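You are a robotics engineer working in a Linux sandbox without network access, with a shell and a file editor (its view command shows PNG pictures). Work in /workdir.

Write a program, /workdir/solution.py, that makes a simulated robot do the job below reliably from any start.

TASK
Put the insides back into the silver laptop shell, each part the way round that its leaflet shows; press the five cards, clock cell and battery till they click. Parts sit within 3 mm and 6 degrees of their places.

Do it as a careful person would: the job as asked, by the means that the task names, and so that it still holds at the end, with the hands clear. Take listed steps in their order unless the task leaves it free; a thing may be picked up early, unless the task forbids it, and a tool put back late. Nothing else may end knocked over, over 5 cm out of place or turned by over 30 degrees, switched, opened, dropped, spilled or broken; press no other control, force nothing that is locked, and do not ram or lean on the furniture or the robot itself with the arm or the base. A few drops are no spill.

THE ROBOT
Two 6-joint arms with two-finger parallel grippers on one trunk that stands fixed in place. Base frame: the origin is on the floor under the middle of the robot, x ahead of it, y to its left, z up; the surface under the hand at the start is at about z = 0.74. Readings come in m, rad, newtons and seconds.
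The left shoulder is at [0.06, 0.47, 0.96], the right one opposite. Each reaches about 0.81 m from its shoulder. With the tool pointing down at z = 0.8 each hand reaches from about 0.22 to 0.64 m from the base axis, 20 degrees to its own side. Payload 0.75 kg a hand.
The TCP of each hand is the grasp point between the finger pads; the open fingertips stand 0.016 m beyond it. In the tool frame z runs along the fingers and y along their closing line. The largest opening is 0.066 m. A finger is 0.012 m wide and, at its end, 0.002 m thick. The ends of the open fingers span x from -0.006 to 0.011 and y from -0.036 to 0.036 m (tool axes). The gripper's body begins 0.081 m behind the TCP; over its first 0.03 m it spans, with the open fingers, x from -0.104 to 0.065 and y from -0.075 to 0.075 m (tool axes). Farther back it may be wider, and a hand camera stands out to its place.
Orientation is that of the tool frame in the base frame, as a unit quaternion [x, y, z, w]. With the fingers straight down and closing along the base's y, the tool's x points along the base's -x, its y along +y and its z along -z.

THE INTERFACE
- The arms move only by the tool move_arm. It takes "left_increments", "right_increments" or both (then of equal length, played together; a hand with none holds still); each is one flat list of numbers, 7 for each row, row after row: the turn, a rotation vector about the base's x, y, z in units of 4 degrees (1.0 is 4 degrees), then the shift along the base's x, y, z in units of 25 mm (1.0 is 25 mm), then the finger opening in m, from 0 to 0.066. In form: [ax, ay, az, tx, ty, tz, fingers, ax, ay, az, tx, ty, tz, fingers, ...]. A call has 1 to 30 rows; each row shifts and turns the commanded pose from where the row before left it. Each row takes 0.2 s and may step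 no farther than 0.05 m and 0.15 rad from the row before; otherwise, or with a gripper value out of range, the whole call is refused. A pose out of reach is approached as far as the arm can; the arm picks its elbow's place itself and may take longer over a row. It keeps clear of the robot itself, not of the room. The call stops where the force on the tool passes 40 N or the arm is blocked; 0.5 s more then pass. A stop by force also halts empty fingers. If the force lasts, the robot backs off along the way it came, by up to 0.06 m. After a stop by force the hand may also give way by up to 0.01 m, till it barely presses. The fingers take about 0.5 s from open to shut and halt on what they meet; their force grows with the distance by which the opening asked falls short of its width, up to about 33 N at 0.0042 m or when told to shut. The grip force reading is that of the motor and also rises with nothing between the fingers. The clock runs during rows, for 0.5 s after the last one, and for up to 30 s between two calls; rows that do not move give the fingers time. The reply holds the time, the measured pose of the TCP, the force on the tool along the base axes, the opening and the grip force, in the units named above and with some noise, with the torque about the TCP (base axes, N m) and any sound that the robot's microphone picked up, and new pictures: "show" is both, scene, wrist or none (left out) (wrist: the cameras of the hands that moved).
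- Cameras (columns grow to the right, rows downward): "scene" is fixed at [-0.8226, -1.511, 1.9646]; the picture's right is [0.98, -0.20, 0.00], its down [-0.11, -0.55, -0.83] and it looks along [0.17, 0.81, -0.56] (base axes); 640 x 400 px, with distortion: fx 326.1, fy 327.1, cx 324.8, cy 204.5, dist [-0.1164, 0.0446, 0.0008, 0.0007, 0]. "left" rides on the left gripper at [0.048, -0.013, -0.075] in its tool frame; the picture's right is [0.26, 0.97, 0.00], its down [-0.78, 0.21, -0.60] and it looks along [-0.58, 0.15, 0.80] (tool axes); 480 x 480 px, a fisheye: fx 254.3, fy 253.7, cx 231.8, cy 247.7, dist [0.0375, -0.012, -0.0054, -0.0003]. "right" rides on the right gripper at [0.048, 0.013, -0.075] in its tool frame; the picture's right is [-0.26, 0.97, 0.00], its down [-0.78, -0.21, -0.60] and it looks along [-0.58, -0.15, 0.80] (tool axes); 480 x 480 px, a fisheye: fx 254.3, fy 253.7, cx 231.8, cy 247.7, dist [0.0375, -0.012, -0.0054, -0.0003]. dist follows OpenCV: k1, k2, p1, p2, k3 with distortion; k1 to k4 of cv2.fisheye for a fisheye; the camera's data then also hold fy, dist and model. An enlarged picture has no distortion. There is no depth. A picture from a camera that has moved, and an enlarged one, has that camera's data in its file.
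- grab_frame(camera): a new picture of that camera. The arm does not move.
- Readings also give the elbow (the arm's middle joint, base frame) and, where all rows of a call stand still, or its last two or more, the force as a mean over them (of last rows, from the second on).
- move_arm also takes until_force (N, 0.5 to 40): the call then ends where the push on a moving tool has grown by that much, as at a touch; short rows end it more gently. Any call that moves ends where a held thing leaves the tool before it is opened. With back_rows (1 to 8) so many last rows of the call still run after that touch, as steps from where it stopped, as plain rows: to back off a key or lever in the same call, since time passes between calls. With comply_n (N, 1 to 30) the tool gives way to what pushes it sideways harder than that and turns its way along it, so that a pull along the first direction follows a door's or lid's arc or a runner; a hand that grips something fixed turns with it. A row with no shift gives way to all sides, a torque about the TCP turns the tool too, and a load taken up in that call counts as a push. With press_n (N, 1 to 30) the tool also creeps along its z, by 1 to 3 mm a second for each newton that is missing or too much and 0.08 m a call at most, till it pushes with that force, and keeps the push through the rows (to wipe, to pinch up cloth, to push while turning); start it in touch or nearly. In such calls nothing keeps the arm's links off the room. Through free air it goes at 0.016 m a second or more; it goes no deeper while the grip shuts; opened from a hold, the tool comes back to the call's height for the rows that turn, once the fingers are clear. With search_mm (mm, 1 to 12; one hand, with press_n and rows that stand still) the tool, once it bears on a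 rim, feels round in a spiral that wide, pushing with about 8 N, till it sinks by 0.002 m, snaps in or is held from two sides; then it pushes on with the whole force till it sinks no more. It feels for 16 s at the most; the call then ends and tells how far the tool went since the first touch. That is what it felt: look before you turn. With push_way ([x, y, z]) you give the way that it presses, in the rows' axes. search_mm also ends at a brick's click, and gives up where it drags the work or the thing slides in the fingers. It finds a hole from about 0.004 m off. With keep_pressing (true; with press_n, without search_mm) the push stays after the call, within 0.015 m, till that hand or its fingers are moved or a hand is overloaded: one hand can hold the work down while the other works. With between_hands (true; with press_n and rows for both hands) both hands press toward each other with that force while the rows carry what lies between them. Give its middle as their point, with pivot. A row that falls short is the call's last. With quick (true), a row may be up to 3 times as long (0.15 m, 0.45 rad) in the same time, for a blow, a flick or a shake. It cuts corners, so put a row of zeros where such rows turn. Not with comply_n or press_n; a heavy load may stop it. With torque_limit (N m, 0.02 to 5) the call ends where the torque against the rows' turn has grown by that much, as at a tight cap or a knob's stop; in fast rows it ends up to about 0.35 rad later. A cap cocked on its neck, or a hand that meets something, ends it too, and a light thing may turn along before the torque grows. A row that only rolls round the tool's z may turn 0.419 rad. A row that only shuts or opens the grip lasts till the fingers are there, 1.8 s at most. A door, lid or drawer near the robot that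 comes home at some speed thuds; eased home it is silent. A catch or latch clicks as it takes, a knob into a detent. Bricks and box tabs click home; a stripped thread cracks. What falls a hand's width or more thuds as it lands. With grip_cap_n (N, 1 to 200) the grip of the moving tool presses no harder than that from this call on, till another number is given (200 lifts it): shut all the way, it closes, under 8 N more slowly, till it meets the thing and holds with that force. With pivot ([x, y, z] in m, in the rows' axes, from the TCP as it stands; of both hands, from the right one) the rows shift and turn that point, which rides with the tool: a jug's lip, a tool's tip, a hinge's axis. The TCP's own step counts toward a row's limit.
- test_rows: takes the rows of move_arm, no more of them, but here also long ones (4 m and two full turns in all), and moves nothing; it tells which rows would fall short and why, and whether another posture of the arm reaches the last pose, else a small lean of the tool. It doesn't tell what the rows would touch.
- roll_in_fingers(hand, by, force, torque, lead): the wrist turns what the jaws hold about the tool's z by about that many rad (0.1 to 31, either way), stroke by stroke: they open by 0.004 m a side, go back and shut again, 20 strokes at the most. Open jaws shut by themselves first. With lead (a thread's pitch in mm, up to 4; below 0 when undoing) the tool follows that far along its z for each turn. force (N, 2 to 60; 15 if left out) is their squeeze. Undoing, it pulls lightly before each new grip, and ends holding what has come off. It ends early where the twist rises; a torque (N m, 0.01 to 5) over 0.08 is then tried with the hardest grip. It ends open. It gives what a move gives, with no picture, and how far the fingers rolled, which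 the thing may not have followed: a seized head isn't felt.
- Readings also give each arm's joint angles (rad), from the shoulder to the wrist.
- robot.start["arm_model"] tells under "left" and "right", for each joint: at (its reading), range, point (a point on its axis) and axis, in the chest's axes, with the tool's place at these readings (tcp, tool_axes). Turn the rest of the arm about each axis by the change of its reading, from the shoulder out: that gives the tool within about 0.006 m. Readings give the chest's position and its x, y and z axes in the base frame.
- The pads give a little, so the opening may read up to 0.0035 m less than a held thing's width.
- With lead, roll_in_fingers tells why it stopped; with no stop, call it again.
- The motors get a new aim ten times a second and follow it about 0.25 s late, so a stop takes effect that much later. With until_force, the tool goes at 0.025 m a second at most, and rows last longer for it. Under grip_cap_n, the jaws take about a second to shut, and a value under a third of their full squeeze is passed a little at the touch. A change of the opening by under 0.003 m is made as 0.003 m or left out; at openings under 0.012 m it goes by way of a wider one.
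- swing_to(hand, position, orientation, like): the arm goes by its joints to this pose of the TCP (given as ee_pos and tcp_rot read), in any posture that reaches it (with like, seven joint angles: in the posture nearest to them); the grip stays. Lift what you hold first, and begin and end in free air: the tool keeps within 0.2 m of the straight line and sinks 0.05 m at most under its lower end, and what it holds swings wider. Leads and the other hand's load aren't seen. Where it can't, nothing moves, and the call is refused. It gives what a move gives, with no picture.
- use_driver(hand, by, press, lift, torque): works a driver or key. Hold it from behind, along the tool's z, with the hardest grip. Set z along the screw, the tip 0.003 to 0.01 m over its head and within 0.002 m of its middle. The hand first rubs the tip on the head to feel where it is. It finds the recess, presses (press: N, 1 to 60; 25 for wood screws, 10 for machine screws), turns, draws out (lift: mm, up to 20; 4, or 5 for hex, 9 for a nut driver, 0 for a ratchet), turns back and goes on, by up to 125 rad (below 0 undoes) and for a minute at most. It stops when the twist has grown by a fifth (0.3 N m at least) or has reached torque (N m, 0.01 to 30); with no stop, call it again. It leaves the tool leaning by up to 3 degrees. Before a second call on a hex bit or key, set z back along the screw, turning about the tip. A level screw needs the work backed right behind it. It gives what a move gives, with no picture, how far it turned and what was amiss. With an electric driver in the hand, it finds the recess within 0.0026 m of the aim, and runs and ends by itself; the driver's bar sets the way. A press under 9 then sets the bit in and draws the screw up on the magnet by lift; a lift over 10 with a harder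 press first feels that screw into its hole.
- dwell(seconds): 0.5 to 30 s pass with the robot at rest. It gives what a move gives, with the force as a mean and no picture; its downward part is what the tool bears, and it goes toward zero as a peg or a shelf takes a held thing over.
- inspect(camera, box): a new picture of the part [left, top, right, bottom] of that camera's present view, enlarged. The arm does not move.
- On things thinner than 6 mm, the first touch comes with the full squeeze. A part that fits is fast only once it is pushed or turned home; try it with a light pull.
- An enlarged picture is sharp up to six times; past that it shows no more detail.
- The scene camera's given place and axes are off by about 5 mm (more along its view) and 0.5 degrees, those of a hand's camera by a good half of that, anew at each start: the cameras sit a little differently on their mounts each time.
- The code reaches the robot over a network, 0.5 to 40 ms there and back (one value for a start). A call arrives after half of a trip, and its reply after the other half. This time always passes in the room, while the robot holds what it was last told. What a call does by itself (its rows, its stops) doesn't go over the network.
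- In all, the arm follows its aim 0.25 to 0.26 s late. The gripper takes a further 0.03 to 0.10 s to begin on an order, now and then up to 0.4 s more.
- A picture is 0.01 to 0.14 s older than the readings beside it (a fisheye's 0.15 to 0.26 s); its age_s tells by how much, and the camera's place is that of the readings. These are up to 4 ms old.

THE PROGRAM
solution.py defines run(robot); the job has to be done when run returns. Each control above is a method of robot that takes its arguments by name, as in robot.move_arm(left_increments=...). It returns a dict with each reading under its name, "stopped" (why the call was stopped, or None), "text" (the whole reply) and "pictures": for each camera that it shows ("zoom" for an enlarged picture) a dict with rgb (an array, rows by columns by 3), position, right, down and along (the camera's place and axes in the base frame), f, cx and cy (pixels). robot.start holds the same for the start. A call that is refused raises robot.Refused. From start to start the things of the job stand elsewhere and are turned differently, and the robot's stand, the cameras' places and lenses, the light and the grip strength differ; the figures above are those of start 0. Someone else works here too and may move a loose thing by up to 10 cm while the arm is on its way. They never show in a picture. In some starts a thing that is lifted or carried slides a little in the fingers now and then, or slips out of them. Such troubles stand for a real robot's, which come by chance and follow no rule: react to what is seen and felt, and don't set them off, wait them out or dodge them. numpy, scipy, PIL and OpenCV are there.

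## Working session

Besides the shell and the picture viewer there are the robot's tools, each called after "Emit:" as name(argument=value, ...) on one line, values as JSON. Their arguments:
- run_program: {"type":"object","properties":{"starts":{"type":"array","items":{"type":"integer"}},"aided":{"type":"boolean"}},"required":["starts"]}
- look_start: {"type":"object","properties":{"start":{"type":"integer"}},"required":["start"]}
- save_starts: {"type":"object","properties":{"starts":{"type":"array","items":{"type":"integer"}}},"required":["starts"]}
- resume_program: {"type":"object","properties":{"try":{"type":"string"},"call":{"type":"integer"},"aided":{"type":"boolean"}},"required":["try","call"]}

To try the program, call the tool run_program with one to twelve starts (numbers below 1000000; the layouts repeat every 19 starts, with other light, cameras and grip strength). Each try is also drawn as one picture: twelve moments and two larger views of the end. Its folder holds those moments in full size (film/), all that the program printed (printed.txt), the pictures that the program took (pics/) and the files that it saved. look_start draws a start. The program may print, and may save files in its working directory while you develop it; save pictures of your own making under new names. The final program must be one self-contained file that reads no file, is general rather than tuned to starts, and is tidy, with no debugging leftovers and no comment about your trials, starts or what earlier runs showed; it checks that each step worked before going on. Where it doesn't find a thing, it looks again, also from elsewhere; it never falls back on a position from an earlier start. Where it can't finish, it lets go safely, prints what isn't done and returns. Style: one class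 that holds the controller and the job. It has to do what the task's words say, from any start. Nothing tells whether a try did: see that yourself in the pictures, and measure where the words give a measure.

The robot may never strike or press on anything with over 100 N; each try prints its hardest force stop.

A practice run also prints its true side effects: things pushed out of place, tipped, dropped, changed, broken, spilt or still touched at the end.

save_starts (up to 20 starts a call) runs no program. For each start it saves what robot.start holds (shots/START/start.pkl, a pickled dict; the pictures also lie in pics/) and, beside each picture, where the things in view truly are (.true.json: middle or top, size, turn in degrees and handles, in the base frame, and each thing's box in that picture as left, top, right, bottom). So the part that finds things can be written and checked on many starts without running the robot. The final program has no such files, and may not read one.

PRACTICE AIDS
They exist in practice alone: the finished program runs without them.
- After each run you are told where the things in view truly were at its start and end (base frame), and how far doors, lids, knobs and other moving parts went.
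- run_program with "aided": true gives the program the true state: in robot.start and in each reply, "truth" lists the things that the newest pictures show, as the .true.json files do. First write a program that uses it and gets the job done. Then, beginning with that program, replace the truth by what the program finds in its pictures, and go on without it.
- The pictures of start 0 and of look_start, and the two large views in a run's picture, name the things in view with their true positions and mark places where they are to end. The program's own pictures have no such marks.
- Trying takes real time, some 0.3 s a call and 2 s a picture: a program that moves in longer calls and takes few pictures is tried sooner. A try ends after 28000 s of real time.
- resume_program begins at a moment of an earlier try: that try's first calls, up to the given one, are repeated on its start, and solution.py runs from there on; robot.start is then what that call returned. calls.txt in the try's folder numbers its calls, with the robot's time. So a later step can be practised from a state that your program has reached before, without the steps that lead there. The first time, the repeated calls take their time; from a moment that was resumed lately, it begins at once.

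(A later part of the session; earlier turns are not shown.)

```bash
cd /workdir && cat dev/drop.py dev/dbg.py dev/job.py dev/full1.py dev/va.py; cat src/p_plan.py src/n_look.py
```

```text
# practice of recovery: lets go of carried parts at random rows
def dropper(a,budget):
    rng=np.random.default_rng(int(abs(a.robot.start['left_ee_pos'][0])*1e4));send=a.send;spy=a.robot;travel=a.travel;ON=[0]
    left={id(p):int(budget.get(p.kind,0)+rng.random()) for p in a.parts}
    def trav(*x,**k):
        ON[0]+=1
        try: return travel(*x,**k)
        finally: ON[0]-=1
    def fake(hand,aims,**o):
        hold=a.held[hand]
        if not(hold and ON[0] and len(aims)>10 and left[id(hold.part)]>0 and hold.part.kind not in FALLEN and rng.random()<.8): return send(hand,aims,**o)
        left[id(hold.part)]-=1
        k=int(np.clip(len(aims)*rng.random()**.7,2,len(aims)-2))
        if k>3: send(hand,aims[:k-3],**o)
        first=min(k,3)
        def move_arm(**kw):
            rows=np.reshape(kw[hand+'_increments'],(-1,7)).copy();rows[max(0,first-2):,6]=min(WIDEST,hold.width+.008);kw[hand+'_increments']=rows.ravel().tolist()
            return spy.move_arm(**kw)
        a.robot=SimpleNamespace(move_arm=move_arm)
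        try: send(hand,(aims+aims[-1:]*4)[max(0,k-3):k+3],**o)
        finally: a.robot=spy
        a.opening[hand]=min(WIDEST,hold.width+.008)
        log('DEVDROP',hold.part.kind,k,len(aims),d6(difference(a.tip(hand)@hold.place,flat(0,0,.74))))
        a.lose(hand)
    a.send=fake;a.travel=trav
def run(robot):
    LIMIT[:]=2500,1100
    a=begin(robot)
    dropper(a,dict(blower=.7,jack=1,chip=1.5,pipe=1.3,memory=1.5,cell=1.5,modem=1.3,radio=1.3,storage=1.3,port=1,reader=1,speaker=.6))
    some=[p for p in a.parts if p.kind not in('hinge','battery','caddy','drive')]
    try:
        a.calibrate();a.assemble(some)
    except KeyboardInterrupt: pass
    a.parts=some;report(a)

import pickle,time,os,sys,traceback
np.set_printoptions(precision=1,suppress=True,linewidth=220)
LOG=open('log.txt','w');VIEWS=[];NC=[0];VERB=[0];LOC=[0];LIMIT=[1800,700];LAST=[0];REC=[0]
def log(*a): print(NC[0],*a,file=LOG,flush=True)
def pack(v):
    d=dict(vars(v));d.pop('plan',0);d['image']=(np.clip(np.exp(v.image[...,:3])-14+.5,0,255).astype(np.uint8),v.image[...,3]>.5);return d
class Spy:
    def __init__(s,r): s.r=r;s.start=r.start;s.Refused=r.Refused;s.truth=[];s.tape=open('tape.pkl','wb');pickle.dump(dict(r.start),s.tape)
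    def __getattr__(s,k):
        def f(**kw):
            if NC[0]>LIMIT[0] or time.process_time()>LIMIT[1]: print('WATCHDOG');raise KeyboardInterrupt
            NC[0]+=1
            try: o=getattr(s.r,k)(**kw)
            except s.Refused as e: log('   REFUSED',e);pickle.dump((k,kw,str(e)),s.tape);raise
            pickle.dump((k,kw,dict(o)),s.tape);s.tape.flush();s.truth=o.get('truth') or s.truth
            if o.get('stopped'): log('   STOPPED',o['stopped'])
            for l in o['text'].split('\n'):
                if l.strip() and not l.startswith(('clock','left_','right_','chest ','left joints','right joints','stopped','stops so')) and k not in('inspect','grab_frame'): log('   TEXT',l[:300])
            return o
        return f
def d6(d): return '[%.1f %.1f %.1f | %.1f %.1f %.1f]'%(*d[:3]*1e3,*d[3:]/DEG)
_fit=fit;QUIET=[0]
def fit(solids,guess,views,doubt,error=4*MM):
    f=LAST[0]=_fit(solids,guess,views,doubt,error)
    if not QUIET[0]:
        k=([k for k,s in SHAPES.items() if len(s)==len(solids) and s[0].high==solids[0].high and np.allclose(np.ptp(s[0].outline,axis=0),np.ptp(solids[0].outline,axis=0))]+['?'])[0]
        log('     fit',k,'q%.2f n%d'%(f.quality,f.count),d6(difference(inverse(guess)@f.pose,np.eye(4))),'z%.1f'%(f.pose[2,3]*1e3-740))
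        pickle.dump((NC[0],k,[pack(v) for v in views],solids,guess,f.pose,doubt,error),open('fit%04d_%d.pkl'%(NC[0],len(VIEWS)),'wb'));VIEWS.append(0)
    return f
_marking=marking
def marking(view,solid,place):
    m=_marking(view,solid,place);log('   marking %.2f'%m,solid.colour);pickle.dump((NC[0],'mark',[pack(view)],[solid],place,place,0,0),open('mark%04d.pkl'%NC[0],'wb'));return m
def trace(a,name,show=None,quiet=False):
    f=getattr(a,name)
    def g(*x,**k):
        log(' >',name,*[getattr(v,'kind',v) for v in x if isinstance(v,str) or hasattr(v,'kind')]) if not show else 0
        QUIET[0]+=quiet
        try: r=f(*x,**k)
        except RuntimeError as e: log('  SETBACK in',name,e);raise
        finally: QUIET[0]-=quiet
        if show and show(r,*x): log('  ',name,show(r,*x))
        return r
    setattr(a,name,g)
def save(a,tag):
    pickle.dump(({k:v for k,v in vars(a).items() if k not in('robot','reading','troubles') and not callable(v)},NC[0]),open('state%04d.pkl'%NC[0],'wb'));log('STATE',tag,'t=%.0f cpu=%.0f'%(a.reading['clock'],time.process_time()))
def begin(robot,state=None):
    spy=Spy(robot)
    if state:
        d,n=pickle.load(open('/workdir/runs/'+state,'rb'));NC[0]=n
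        a=LaptopAssembler(SimpleNamespace(Refused=robot.Refused,start=pickle.load(open('/workdir/shots/0/start.pkl','rb'))));vars(a).update(d);a.robot=spy;a.reading=robot.start
    else: a=LaptopAssembler(spy)
    for p in a.parts: p.solids=SHAPES[p.kind]
    for n in('calibrate','sweep','spot'): trace(a,n,quiet=True)
    for n in('pick','insert','put_down','stand_up','lay_down','nudge','review','follow_shell','tip_over'): trace(a,n)
    ch=a.chart
    a.chart=lambda V:(pickle.dump(([pack(v) for v in V],NC[0],a.shell.pose,spy.truth),open('V%04d.pkl'%NC[0],'wb')),ch(V))
    lo=a.locate
    def locate(p,*x):
        save(a,p.kind);QUIET[0]+=p.kind not in('hinge','upright caddy','upright drive')
        try: lo(p,*x)
        except RuntimeError as e: log('  SETBACK in locate',e);raise
        finally: QUIET[0]=0
        log('  at',d6(difference(p.pose,flat(0,0,.74))),*[(t['centre'],t['yaw'],t['tilt']) for t in spy.truth if p.kind.split()[-1] in t['name']])
    a.locate=locate
    trace(a,'shove',lambda r,p,w:'%s %.1f to %s'%(w.hand,norm((w.places[-1]-w.places[0])[:3,3])*1e3,d6(difference(p.pose,flat(0,0,.74)))))
    trace(a,'make_room')
    trace(a,'dislodging',lambda r,p:'%s %s'%(p.kind,r and (r.hand,d6(difference(r.path[0],flat(0,0,.74))),(r.path[-1]-r.path[0])[:3,3]*1e3)) )
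    rc=a.reconsider
    a.reconsider=lambda *x:(REC.__setitem__(0,rc(*x)),REC[0])[1]
    trace(a,'examine',lambda r,p,*x:'%s %s q%.2f %s %s'%(p.kind,bool(r),REC[0].quality,d6(difference(REC[0].pose,flat(0,0,.74))),[(t['centre'],t['yaw'],t['tilt']) for t in spy.truth if p.kind.split()[-1] in t['name']]) if not r or a.dropped&{p.kind.split()[-1]} else '')
    trace(a,'recognise',lambda r,*x:REC.__setitem__(0,r) or '')
    lg=a.let_go
    a.let_go=lambda:(log('LETGO',traceback.format_exc().strip().split('\n')[-1][:200]),lg())
    trace(a,'route',lambda r,p,*x:'%s c%.1f %s w%.0f tip%s lean%.0f %s'%(p.kind,r.cost,r.hand,r.width*1e3,r.tip[:3,3]*1e3,np.degrees(np.arcsin(r.tip[2,0])),'' if r.relay is None else 'RELAY %s %s'%(d6(difference(r.relay,flat(0,0,.74))),'TOW' if r.towed else 'ROUGH' if r.rough else '')))
    trace(a,'pinch',lambda r,h,p:'gap %.1f F %.1f'%(r*1e3,a.reading[h+'_finger_force']))
    trace(a,'lower',lambda r,h,g,*x:'h %.1f miss %s bear %.1f/%.1f'%(r*1e3,a.steering(h,g)[0]*1e3,a.bearing(h),x[-1]))
    st=a.steering;last=[0]
    def steering(h,g):
        r=st(h,g)
        if VERB[0] and last[0]!=NC[0]: last[0]=NC[0];log('       .',r[0]*1e3,'%.1f'%a.bearing(h))
        return r
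    a.steering=steering
    trace(a,'hop',lambda r,h,g,*x:'miss %s'%(a.steering(h,g)[0]*1e3))
    trace(a,'press',lambda r,p:'%s %s'%(p.kind,p.clicked))
    trace(a,'inspect',lambda r,p:'%s %s %s'%(p.kind,r,d6(difference(LAST[0].pose,np.eye(4)))+d6(difference(inverse(p.base.pose@p.home)@p.pose,np.eye(4)))))
    trace(a,'register',lambda r,*x:LOC.__setitem__(0,r) or '')
    return a
def report(a):
    save(a,'end');print('t=%.0f'%a.reading['clock'],'NOT DONE:',[(p.kind,p.trouble) for p in a.parts if not a.done(p)])
def job(a,parts):
    for p in parts:
        if p.kind=='caddy' and FRESH[0]: a.sweep()
        if not a.done(p): a.work_on(p)
    report(a)
FRESH=[1]
def run(robot):
    a=begin(robot)
    try: a.run()
    except KeyboardInterrupt: pass
    report(a)
# viewat(a,run,n): the view that the program took at (or just before) call n
exec(open('dev/mo.py').read().replace("__name__=='__main__'","False"))
TAPES={}
def tape(run):
    if run not in TAPES:
        f=open(run+'/tape.pkl','rb');T=[pickle.load(f)]
        while True:
            try: T.append(pickle.load(f))
            except Exception: break
        TAPES[run]=T
    return TAPES[run]
def viewat(a,run,n,point=None,size=.1):
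    T=tape(run)
    while T[n][0]!='inspect': n-=1
    m=n
    while T[m][0]!='move_arm' or isinstance(T[m][2],str): m-=1
    hand=T[n][1]['camera'];a.reading=T[m][2];a.robot=SimpleNamespace(inspect=lambda **k:T[n][2])
    a.truth=T[n][2].get('truth')
    return a.snapshot(hand,a.tip(hand)[:3,3]-UP*.1 if point is None else point,size)
def rgb(v): return np.clip(np.exp(v.image[...,:3])-14,0,255).astype(np.uint8)
def drawn(v,solids,place,col=(255,0,255),im=None):
    im=rgb(v).copy() if im is None else im
    for s in solids:
        for z in {s.low,s.high}: cv2.polylines(im,[np.int32(project(v,apply(place,level(s,z)))*8)],True,col,1,cv2.LINE_AA,3)
    return im
def d6(d): return '[%.1f %.1f %.1f | %.1f %.1f %.1f]'%(*d[:3]*1e3,*d[3:]/DEG)
def show(ims,cols=4):
    ims=[cv2.resize(i,(400,400)) for i in ims]
    while len(ims)>cols and len(ims)%cols: ims.append(0*ims[0])
    cv2.imwrite('/tmp/a.png',np.vstack([np.hstack(ims[i:i+cols]) for i in range(0,len(ims),cols)])[...,::-1])

    # Planning which hand takes a part, how, and by way of which places.

    def strain(self, hand, tips, blind=False):
        """How awkward poses are for an arm and, unless it goes blind, its camera; infinite where they are too much."""
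        above = flat(0, 0, .03) @ tips
        spare = np.minimum(leeway(self.solve(hand, tips)), leeway(self.solve(hand, above)) + .05)
        slant = np.arccos(tips[..., 2, :3] @ unit(LENS[hand]))
        cost = (.08 / np.maximum(spare, .01) + np.square(np.maximum(0, slant / DEG - 40) / 15)
                + 5 * np.square(1 - self.headroom(hand, tips)))
        return np.where((spare > .05) & (blind | (slant < 63 * DEG)) & self.allowed(hand, tips), cost, np.inf)

    def strains(self, places, options):
        """The strain by place, hand and grip."""
        tips = places[..., None, :, :] @ options.tips
        return np.stack([self.strain(hand, tips, options.rough) for hand in HANDS], -2)

    def efforts(self, part, place, options):
        """The cost by hand and grip of holding a part at a place: the strain, and the want of room for the fingers."""
        room = clearance(apply(place, options.points), self.things(part))
        crowding = np.where(room > .1 * MM, .8 * MM / (np.maximum(room, 0) + .5 * MM), np.inf)
        return self.strains(place, options) + crowding

    def giving(self, part, home, options):
        """The cost by hand and grip of putting a part in its place. A fallen one is to be tipped over instead. That
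        takes a grip that leans far back, best at the end that goes up; the jack always goes over toward its own x."""
        if part.kind not in FALLEN:
            return self.efforts(part, part.base.pose @ home, options)
        back = options.tips[:, :3, 0]
        able = (back[:, 2] > .38) & ((back[:, 0] < -.5) | (FALLEN[part.kind] != 'jack'))
        costs = 7 - 12 * back[:, 2] + 40 * (back * options.tips[:, :3, 3]).sum(1)
        return np.tile(np.where(able, costs, np.inf), (len(HANDS), 1))

    def free_places(self, part):
        """Poses where a part could be put down for a while, on the mat or on the shell's floor."""
        outside = product(np.arange(-.45, .46, .03), np.arange(-.33, .34, .03))
        spots = [(x, y, 0) for x, y in outside if abs(x) > .2 or abs(y) > .14]
        spots += product(np.arange(-.16, .17, .02), np.arange(-.093, .1, .0155), [.004])
        spots = [spot for spot, (x, y, _) in zip(spots, apply(self.shell.pose, spots))
                 if .245 < x < .68 and cv2.pointPolygonTest(self.mat, (x, y), True) > .045]
        local = np.array([flat(*spot, yaw * DEG) for spot in spots for yaw in range(0, 360, 30)])
        places, spacing = self.shell.pose @ local, max(.008, norm(corners(part.solids)).max() / 5)
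        points = apply(places, footprint(part.solids, spacing)) - UP * .02
        fittings = SimpleNamespace(solids=self.shell.solids[1:], pose=self.shell.pose)
        free = clearance(points, [fittings, *self.things(part, self.shell)]) > .007
        return places[free & ((local[:, 2, 3] > 0) | (clearance(points, [self.shell]) > .007))]

    def tow_path(self, part, place):
        return np.array([nudged(part.pose, difference(place, part.pose) * share) for share in np.linspace(.1, 1, 7)])

    def tow_places(self, part):
        """Poses that a part can be dragged to in a straight line. It keeps well away from the hinges, which would
        topple, and from the pads, which it would take along."""
        moves = product(np.arange(-.14, .03, .02), np.arange(-.24, .25, .03), range(-60, 61, 15))
        paths = np.array([self.tow_path(part, nudged(part.pose, (x, y, 0, 0, 0, yaw * DEG))) for x, y, yaw in moves])
        points = apply(paths, footprint(part.solids, .02)) - UP * .02
        free = clearance(points, self.things(part)).min(1) > .006
        for thing in self.loose(part) + self.clutter:
            if thing.kind in ('hinge', 'pad'):
                rooms = clearance(points, [thing], .025)
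                free &= rooms.min(1) >= rooms[:, 0]
        return paths[free, -1]

    def route(self, part, options, taking, away=None):
        """The cheapest next leg of a part's way: a hand, a grip, and the relay to put it down at (None for its place).
        `taking` is the cost so far by hand and grip. With `away` it is only to be put aside, far from that point."""
        rough = options.rough[0]
        aside, towed = rough or away is not None, rough and part.kind in TOWING
        thin = FALLEN.get(part.kind, part.kind) in THIN
        detour, hovering = (6, UP * 1.5 * MM) if thin else (3, 0)
        homes = [part.home @ flat(0, 0, 0, yaw * DEG) for yaw in EQUAL_TURNS.get(part.kind, [0])]
        costs = taking + np.array([self.giving(part, home, options) for home in homes]) + (np.inf if aside else 0)
        turned, hand, grip = np.unravel_index(costs.argmin(), costs.shape)
        best = SimpleNamespace(cost=costs.min(), hand=HANDS[hand], grip=grip, relay=None, home=homes[turned])

        places = [] if best.cost < detour + 2 else self.tow_places(part) if towed else self.free_places(part)
        if away is not None:
            far = norm(places[:, :3, 3] - away) > max(ROOM, norm(part.pose[:3, 3] - away) + .1)
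            places = places[far & (places[:, 2, 3] < self.table + .002)]
        if len(places):
            later = grips(part.kind)
            giving = np.min([self.giving(part, home, later) for home in homes], 0)
            giving = np.minimum(giving, 8 if aside and np.isfinite(giving).any() else np.inf) + later.costs
            hopes = np.concatenate([
                (self.strains(some, options) + taking).min((1, 2)) + (self.strains(some, later) + giving).min((1, 2))
                for some in np.array_split(places, len(places) // 40 + 1)])
            for count, index in enumerate(np.argsort(hopes)[:300]):
                if hopes[index] + detour >= best.cost or count > 20 and best.relay is not None:
                    break
                place = places[index]
                costs = taking + self.efforts(part, shifted(place, hovering), options)
                for midway in self.tow_path(part, place) if towed else ():
                    costs = costs + self.efforts(part, midway, options) / 100
                cost = costs.min() + (self.efforts(part, place, later) + giving).min() + detour
                if cost < best.cost:
                    hand, grip = np.unravel_index(costs.argmin(), costs.shape)
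                    best = SimpleNamespace(cost=cost, hand=HANDS[hand], grip=grip, relay=place)
        best.tip, best.width, best.rough, best.towed = options.tips[best.grip], options.widths[best.grip], rough, towed
        return best

    def plan(self, part, away=None):
        """How to take a part and where to, if at all. One that cannot be pinched well is first brought nearer."""
        for rough in (False, True):
            options = grips(part.kind, rough)
            taking = self.efforts(part, part.pose, options) + options.costs
            taking += sum(2.5 * np.exp(-np.square(options.tips - tip).sum((1, 2)) / .2) for tip in part.shunned)
            keep = np.flatnonzero(np.isfinite(taking).any(0))
            if len(keep):
                options = SimpleNamespace(**{key: values[keep] for key, values in vars(options).items()})
                leg = self.route(part, options, taking[:, keep], away)
                if np.isfinite(leg.cost):
                    return leg
        return None

    # Looking and calibrating.

    def lens(self, hand, picture):
        """The pose of a picture's camera relative to the fingertips, before calibration."""
        axes = np.transpose([picture['right'], picture['down'], picture['along']])
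        return pose(LENS[hand], forward(hand, self.joints(hand))[0][:3, :3].T @ axes)

    def snapshot(self, hand, point, size):
        """An enlarged view round a point from where the hand is now."""
        (focal, centre, lens), tip = self.optics[hand], self.tip(hand)
        ray = apply(inverse(tip @ self.mount[hand] @ lens), point)
        half = np.clip(focal * np.arctan(size / 2 / norm(ray)), 45, 200)
        middle = np.clip(centre + unit(ray[:2]) * focal * np.arctan2(norm(ray[:2]), ray[2]), half, 480 - half)
        frame = [int(edge) for edge in (*(middle - half), *(middle + half))]
        picture = self.robot.inspect(camera=hand, box=frame)['pictures']['zoom']
        given = self.lens(hand, picture)
        view = make_view(picture, tip @ self.mount[hand] @ given, self.light[hand],
                         hand=hand, joints=self.joints(hand), given=given, point=point, size=size)
        self.light[hand] = view.light
        return hide(view, fingers(tip, self.reading[hand + '_finger_gap'], self.blur[hand]))

    def look(self, point, size, hands=HANDS, wish=None, tilt=.15):
        """Moves a hand's camera over a point and takes a view, as steeply as it can or else nearest to `wish`:
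        a heading, from straight out, and a lean in degrees. The line of sight lies at `tilt` to the fingers."""
        options, floor = [], max(self.table + .058, self.ceiling(point, .16) - .015)
        headings, leans = np.radians([0, 35, -35, 70, -70, 105, -105, 140, -140]), np.radians([-20, -8, 5, 18, 30, 42])
        for hand, heading, lean in product(hands, headings, leans):
            outward = np.arctan2(*(point - SHOULDER[hand])[1::-1])
            axes = tool_axes(outward + heading, lean)
            ray = axes @ (-np.sin(tilt), 0, np.cos(tilt))
            position = point - axes @ LENS[hand] - ray * max(.12, size * .9)
            tip = pose(position + ray / ray[2] * max(0, floor - position[2]), axes)
            if not self.allowed(hand, tip, .05) or self.brushes(hand, [tip]):
                continue
            if wish:
                cost = norm(turn_vector(axes @ tool_axes(outward + wish[0] * DEG, wish[1] * DEG).T))
            else:
                cost = np.arccos(-ray[2]) + .1 * norm(self.solve(hand, tip) - self.joints(hand))
            options.append((cost, hand, tip))
        if not options:
            raise RuntimeError('no place to look from')
        _, hand, tip = min(options, key=lambda option: option[0])
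        self.travel(hand, tip, wait=3, opening=WIDEST)
        return self.snapshot(hand, point, size)

    def find_shell(self, hand):
        """A first view of the whole shell, sought from one place after another, and the shell's fit in it."""
        for spot in ((.39, .04), (.45, -.1), (.45, .18), (.3, 0)):
            view = self.look(np.array([*spot, self.table + .006]), .42, [hand], tilt=.1)
            fits = [fit(SHAPES['shell'], flat(x, y, self.table, yaw + half), [view], [.02] * 3 + [.06] * 3, .025)
                    for _, x, y, yaw in search('shell', survey(view, view.point, .33, .003), 3) for half in (0, np.pi)]
            best = max(fits, key=merit)
            if best.quality > .65 and best.count > 120:
                return view, best
        raise RuntimeError('the shell was not found')

    def calibrate(self):
        """Finds the shell, the joints' offsets and the cameras' mounts from views of the shell in many postures."""
        sightings, errors = [], np.zeros(len(ERROR_SPREAD))
        for hand in HANDS:
            view, found = self.find_shell(hand)
            origin = self.shell.pose if sightings else flat(*found.pose[:2, 3], TABLE, yaw_of(found.pose))
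            sightings.append((view, found))
            errors = self.adjust(sightings, np.r_[errors[:-6], np.zeros(6)], origin)
            marks = apply(self.shell.pose, LANDMARKS)
            nearest = marks[np.argsort(norm(marks - SHOULDER[hand]))]
            for mark, wish in zip(nearest[[1, 0, 2, 3, 0, 1, 0, 4, 2]], POSTURES):
                view = self.look(mark, .16, [hand], wish)
                error = 3 * MM + 2.5 * self.blur[hand]
                found = fit(SHAPES['shell'], self.shell.pose, [view], [.005] * 3 + [.02] * 3, error)
                if found.quality > .65 and found.count > 80:
                    sightings.append((view, found))
                    errors = self.adjust(sightings, errors, origin)
                    self.blur[hand] = max(.5 * MM, .65 * self.blur[hand])
            if self.blur[hand] > .6 * MM:
                raise RuntimeError(f'the {hand} arm could not be calibrated')

    def adjust(self, sightings, errors, origin):
        """Solves for both arms' joint offsets and camera mounts and for the shell's shift from `origin`.
        Each sighting is weighed at its focus, where the camera's axis meets the shell."""
        floor = np.diag([.3 * MM] * 3 + [.0015] * 3) ** 2
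        measured = []
        for view, found in sightings:
            camera = inverse(found.pose) @ view.camera
            focus = pose(camera[:3, 3] - camera[:3, 2] * camera[2, 3] / camera[2, 2])
            lever = np.eye(6)
            lever[:3, 3:] = np.cross(focus[:3, 3], np.eye(3))
            spread = lever @ np.linalg.inv(found.information + np.eye(6)) @ lever.T + floor
            measured.append((view, inverse(camera) @ focus, inverse(focus), np.linalg.inv(np.linalg.cholesky(spread))))

        def unpack(values, hand):
            first, place = 12 * HANDS.index(hand), pose(LENS[hand])
            return values[first:first + 6], nudged(place, values[first + 6:first + 12]) @ inverse(place)

        def misses(values):
            arms, shell = {hand: unpack(values, hand) for hand in HANDS}, inverse(nudged(origin, values[-6:]))
            rows = [values / ERROR_SPREAD]
            for view, focus, back, weight in measured:
                offsets, mount = arms[view.hand]
                tool = forward(view.hand, view.joints + offsets)[0]
                rows.append(weight @ difference(back @ shell @ tool @ TIP @ mount @ view.given @ focus, np.eye(4)))
            return np.concatenate(rows)

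        errors = least_squares(misses, errors, loss='soft_l1', f_scale=2, x_scale=.001, ftol=1e-4).x
        for hand in HANDS:
            self.offsets[hand], self.mount[hand] = unpack(errors, hand)
        self.shell.pose = nudged(origin, errors[-6:])
        self.table = self.shell.pose[2, 3]
        return errors
```

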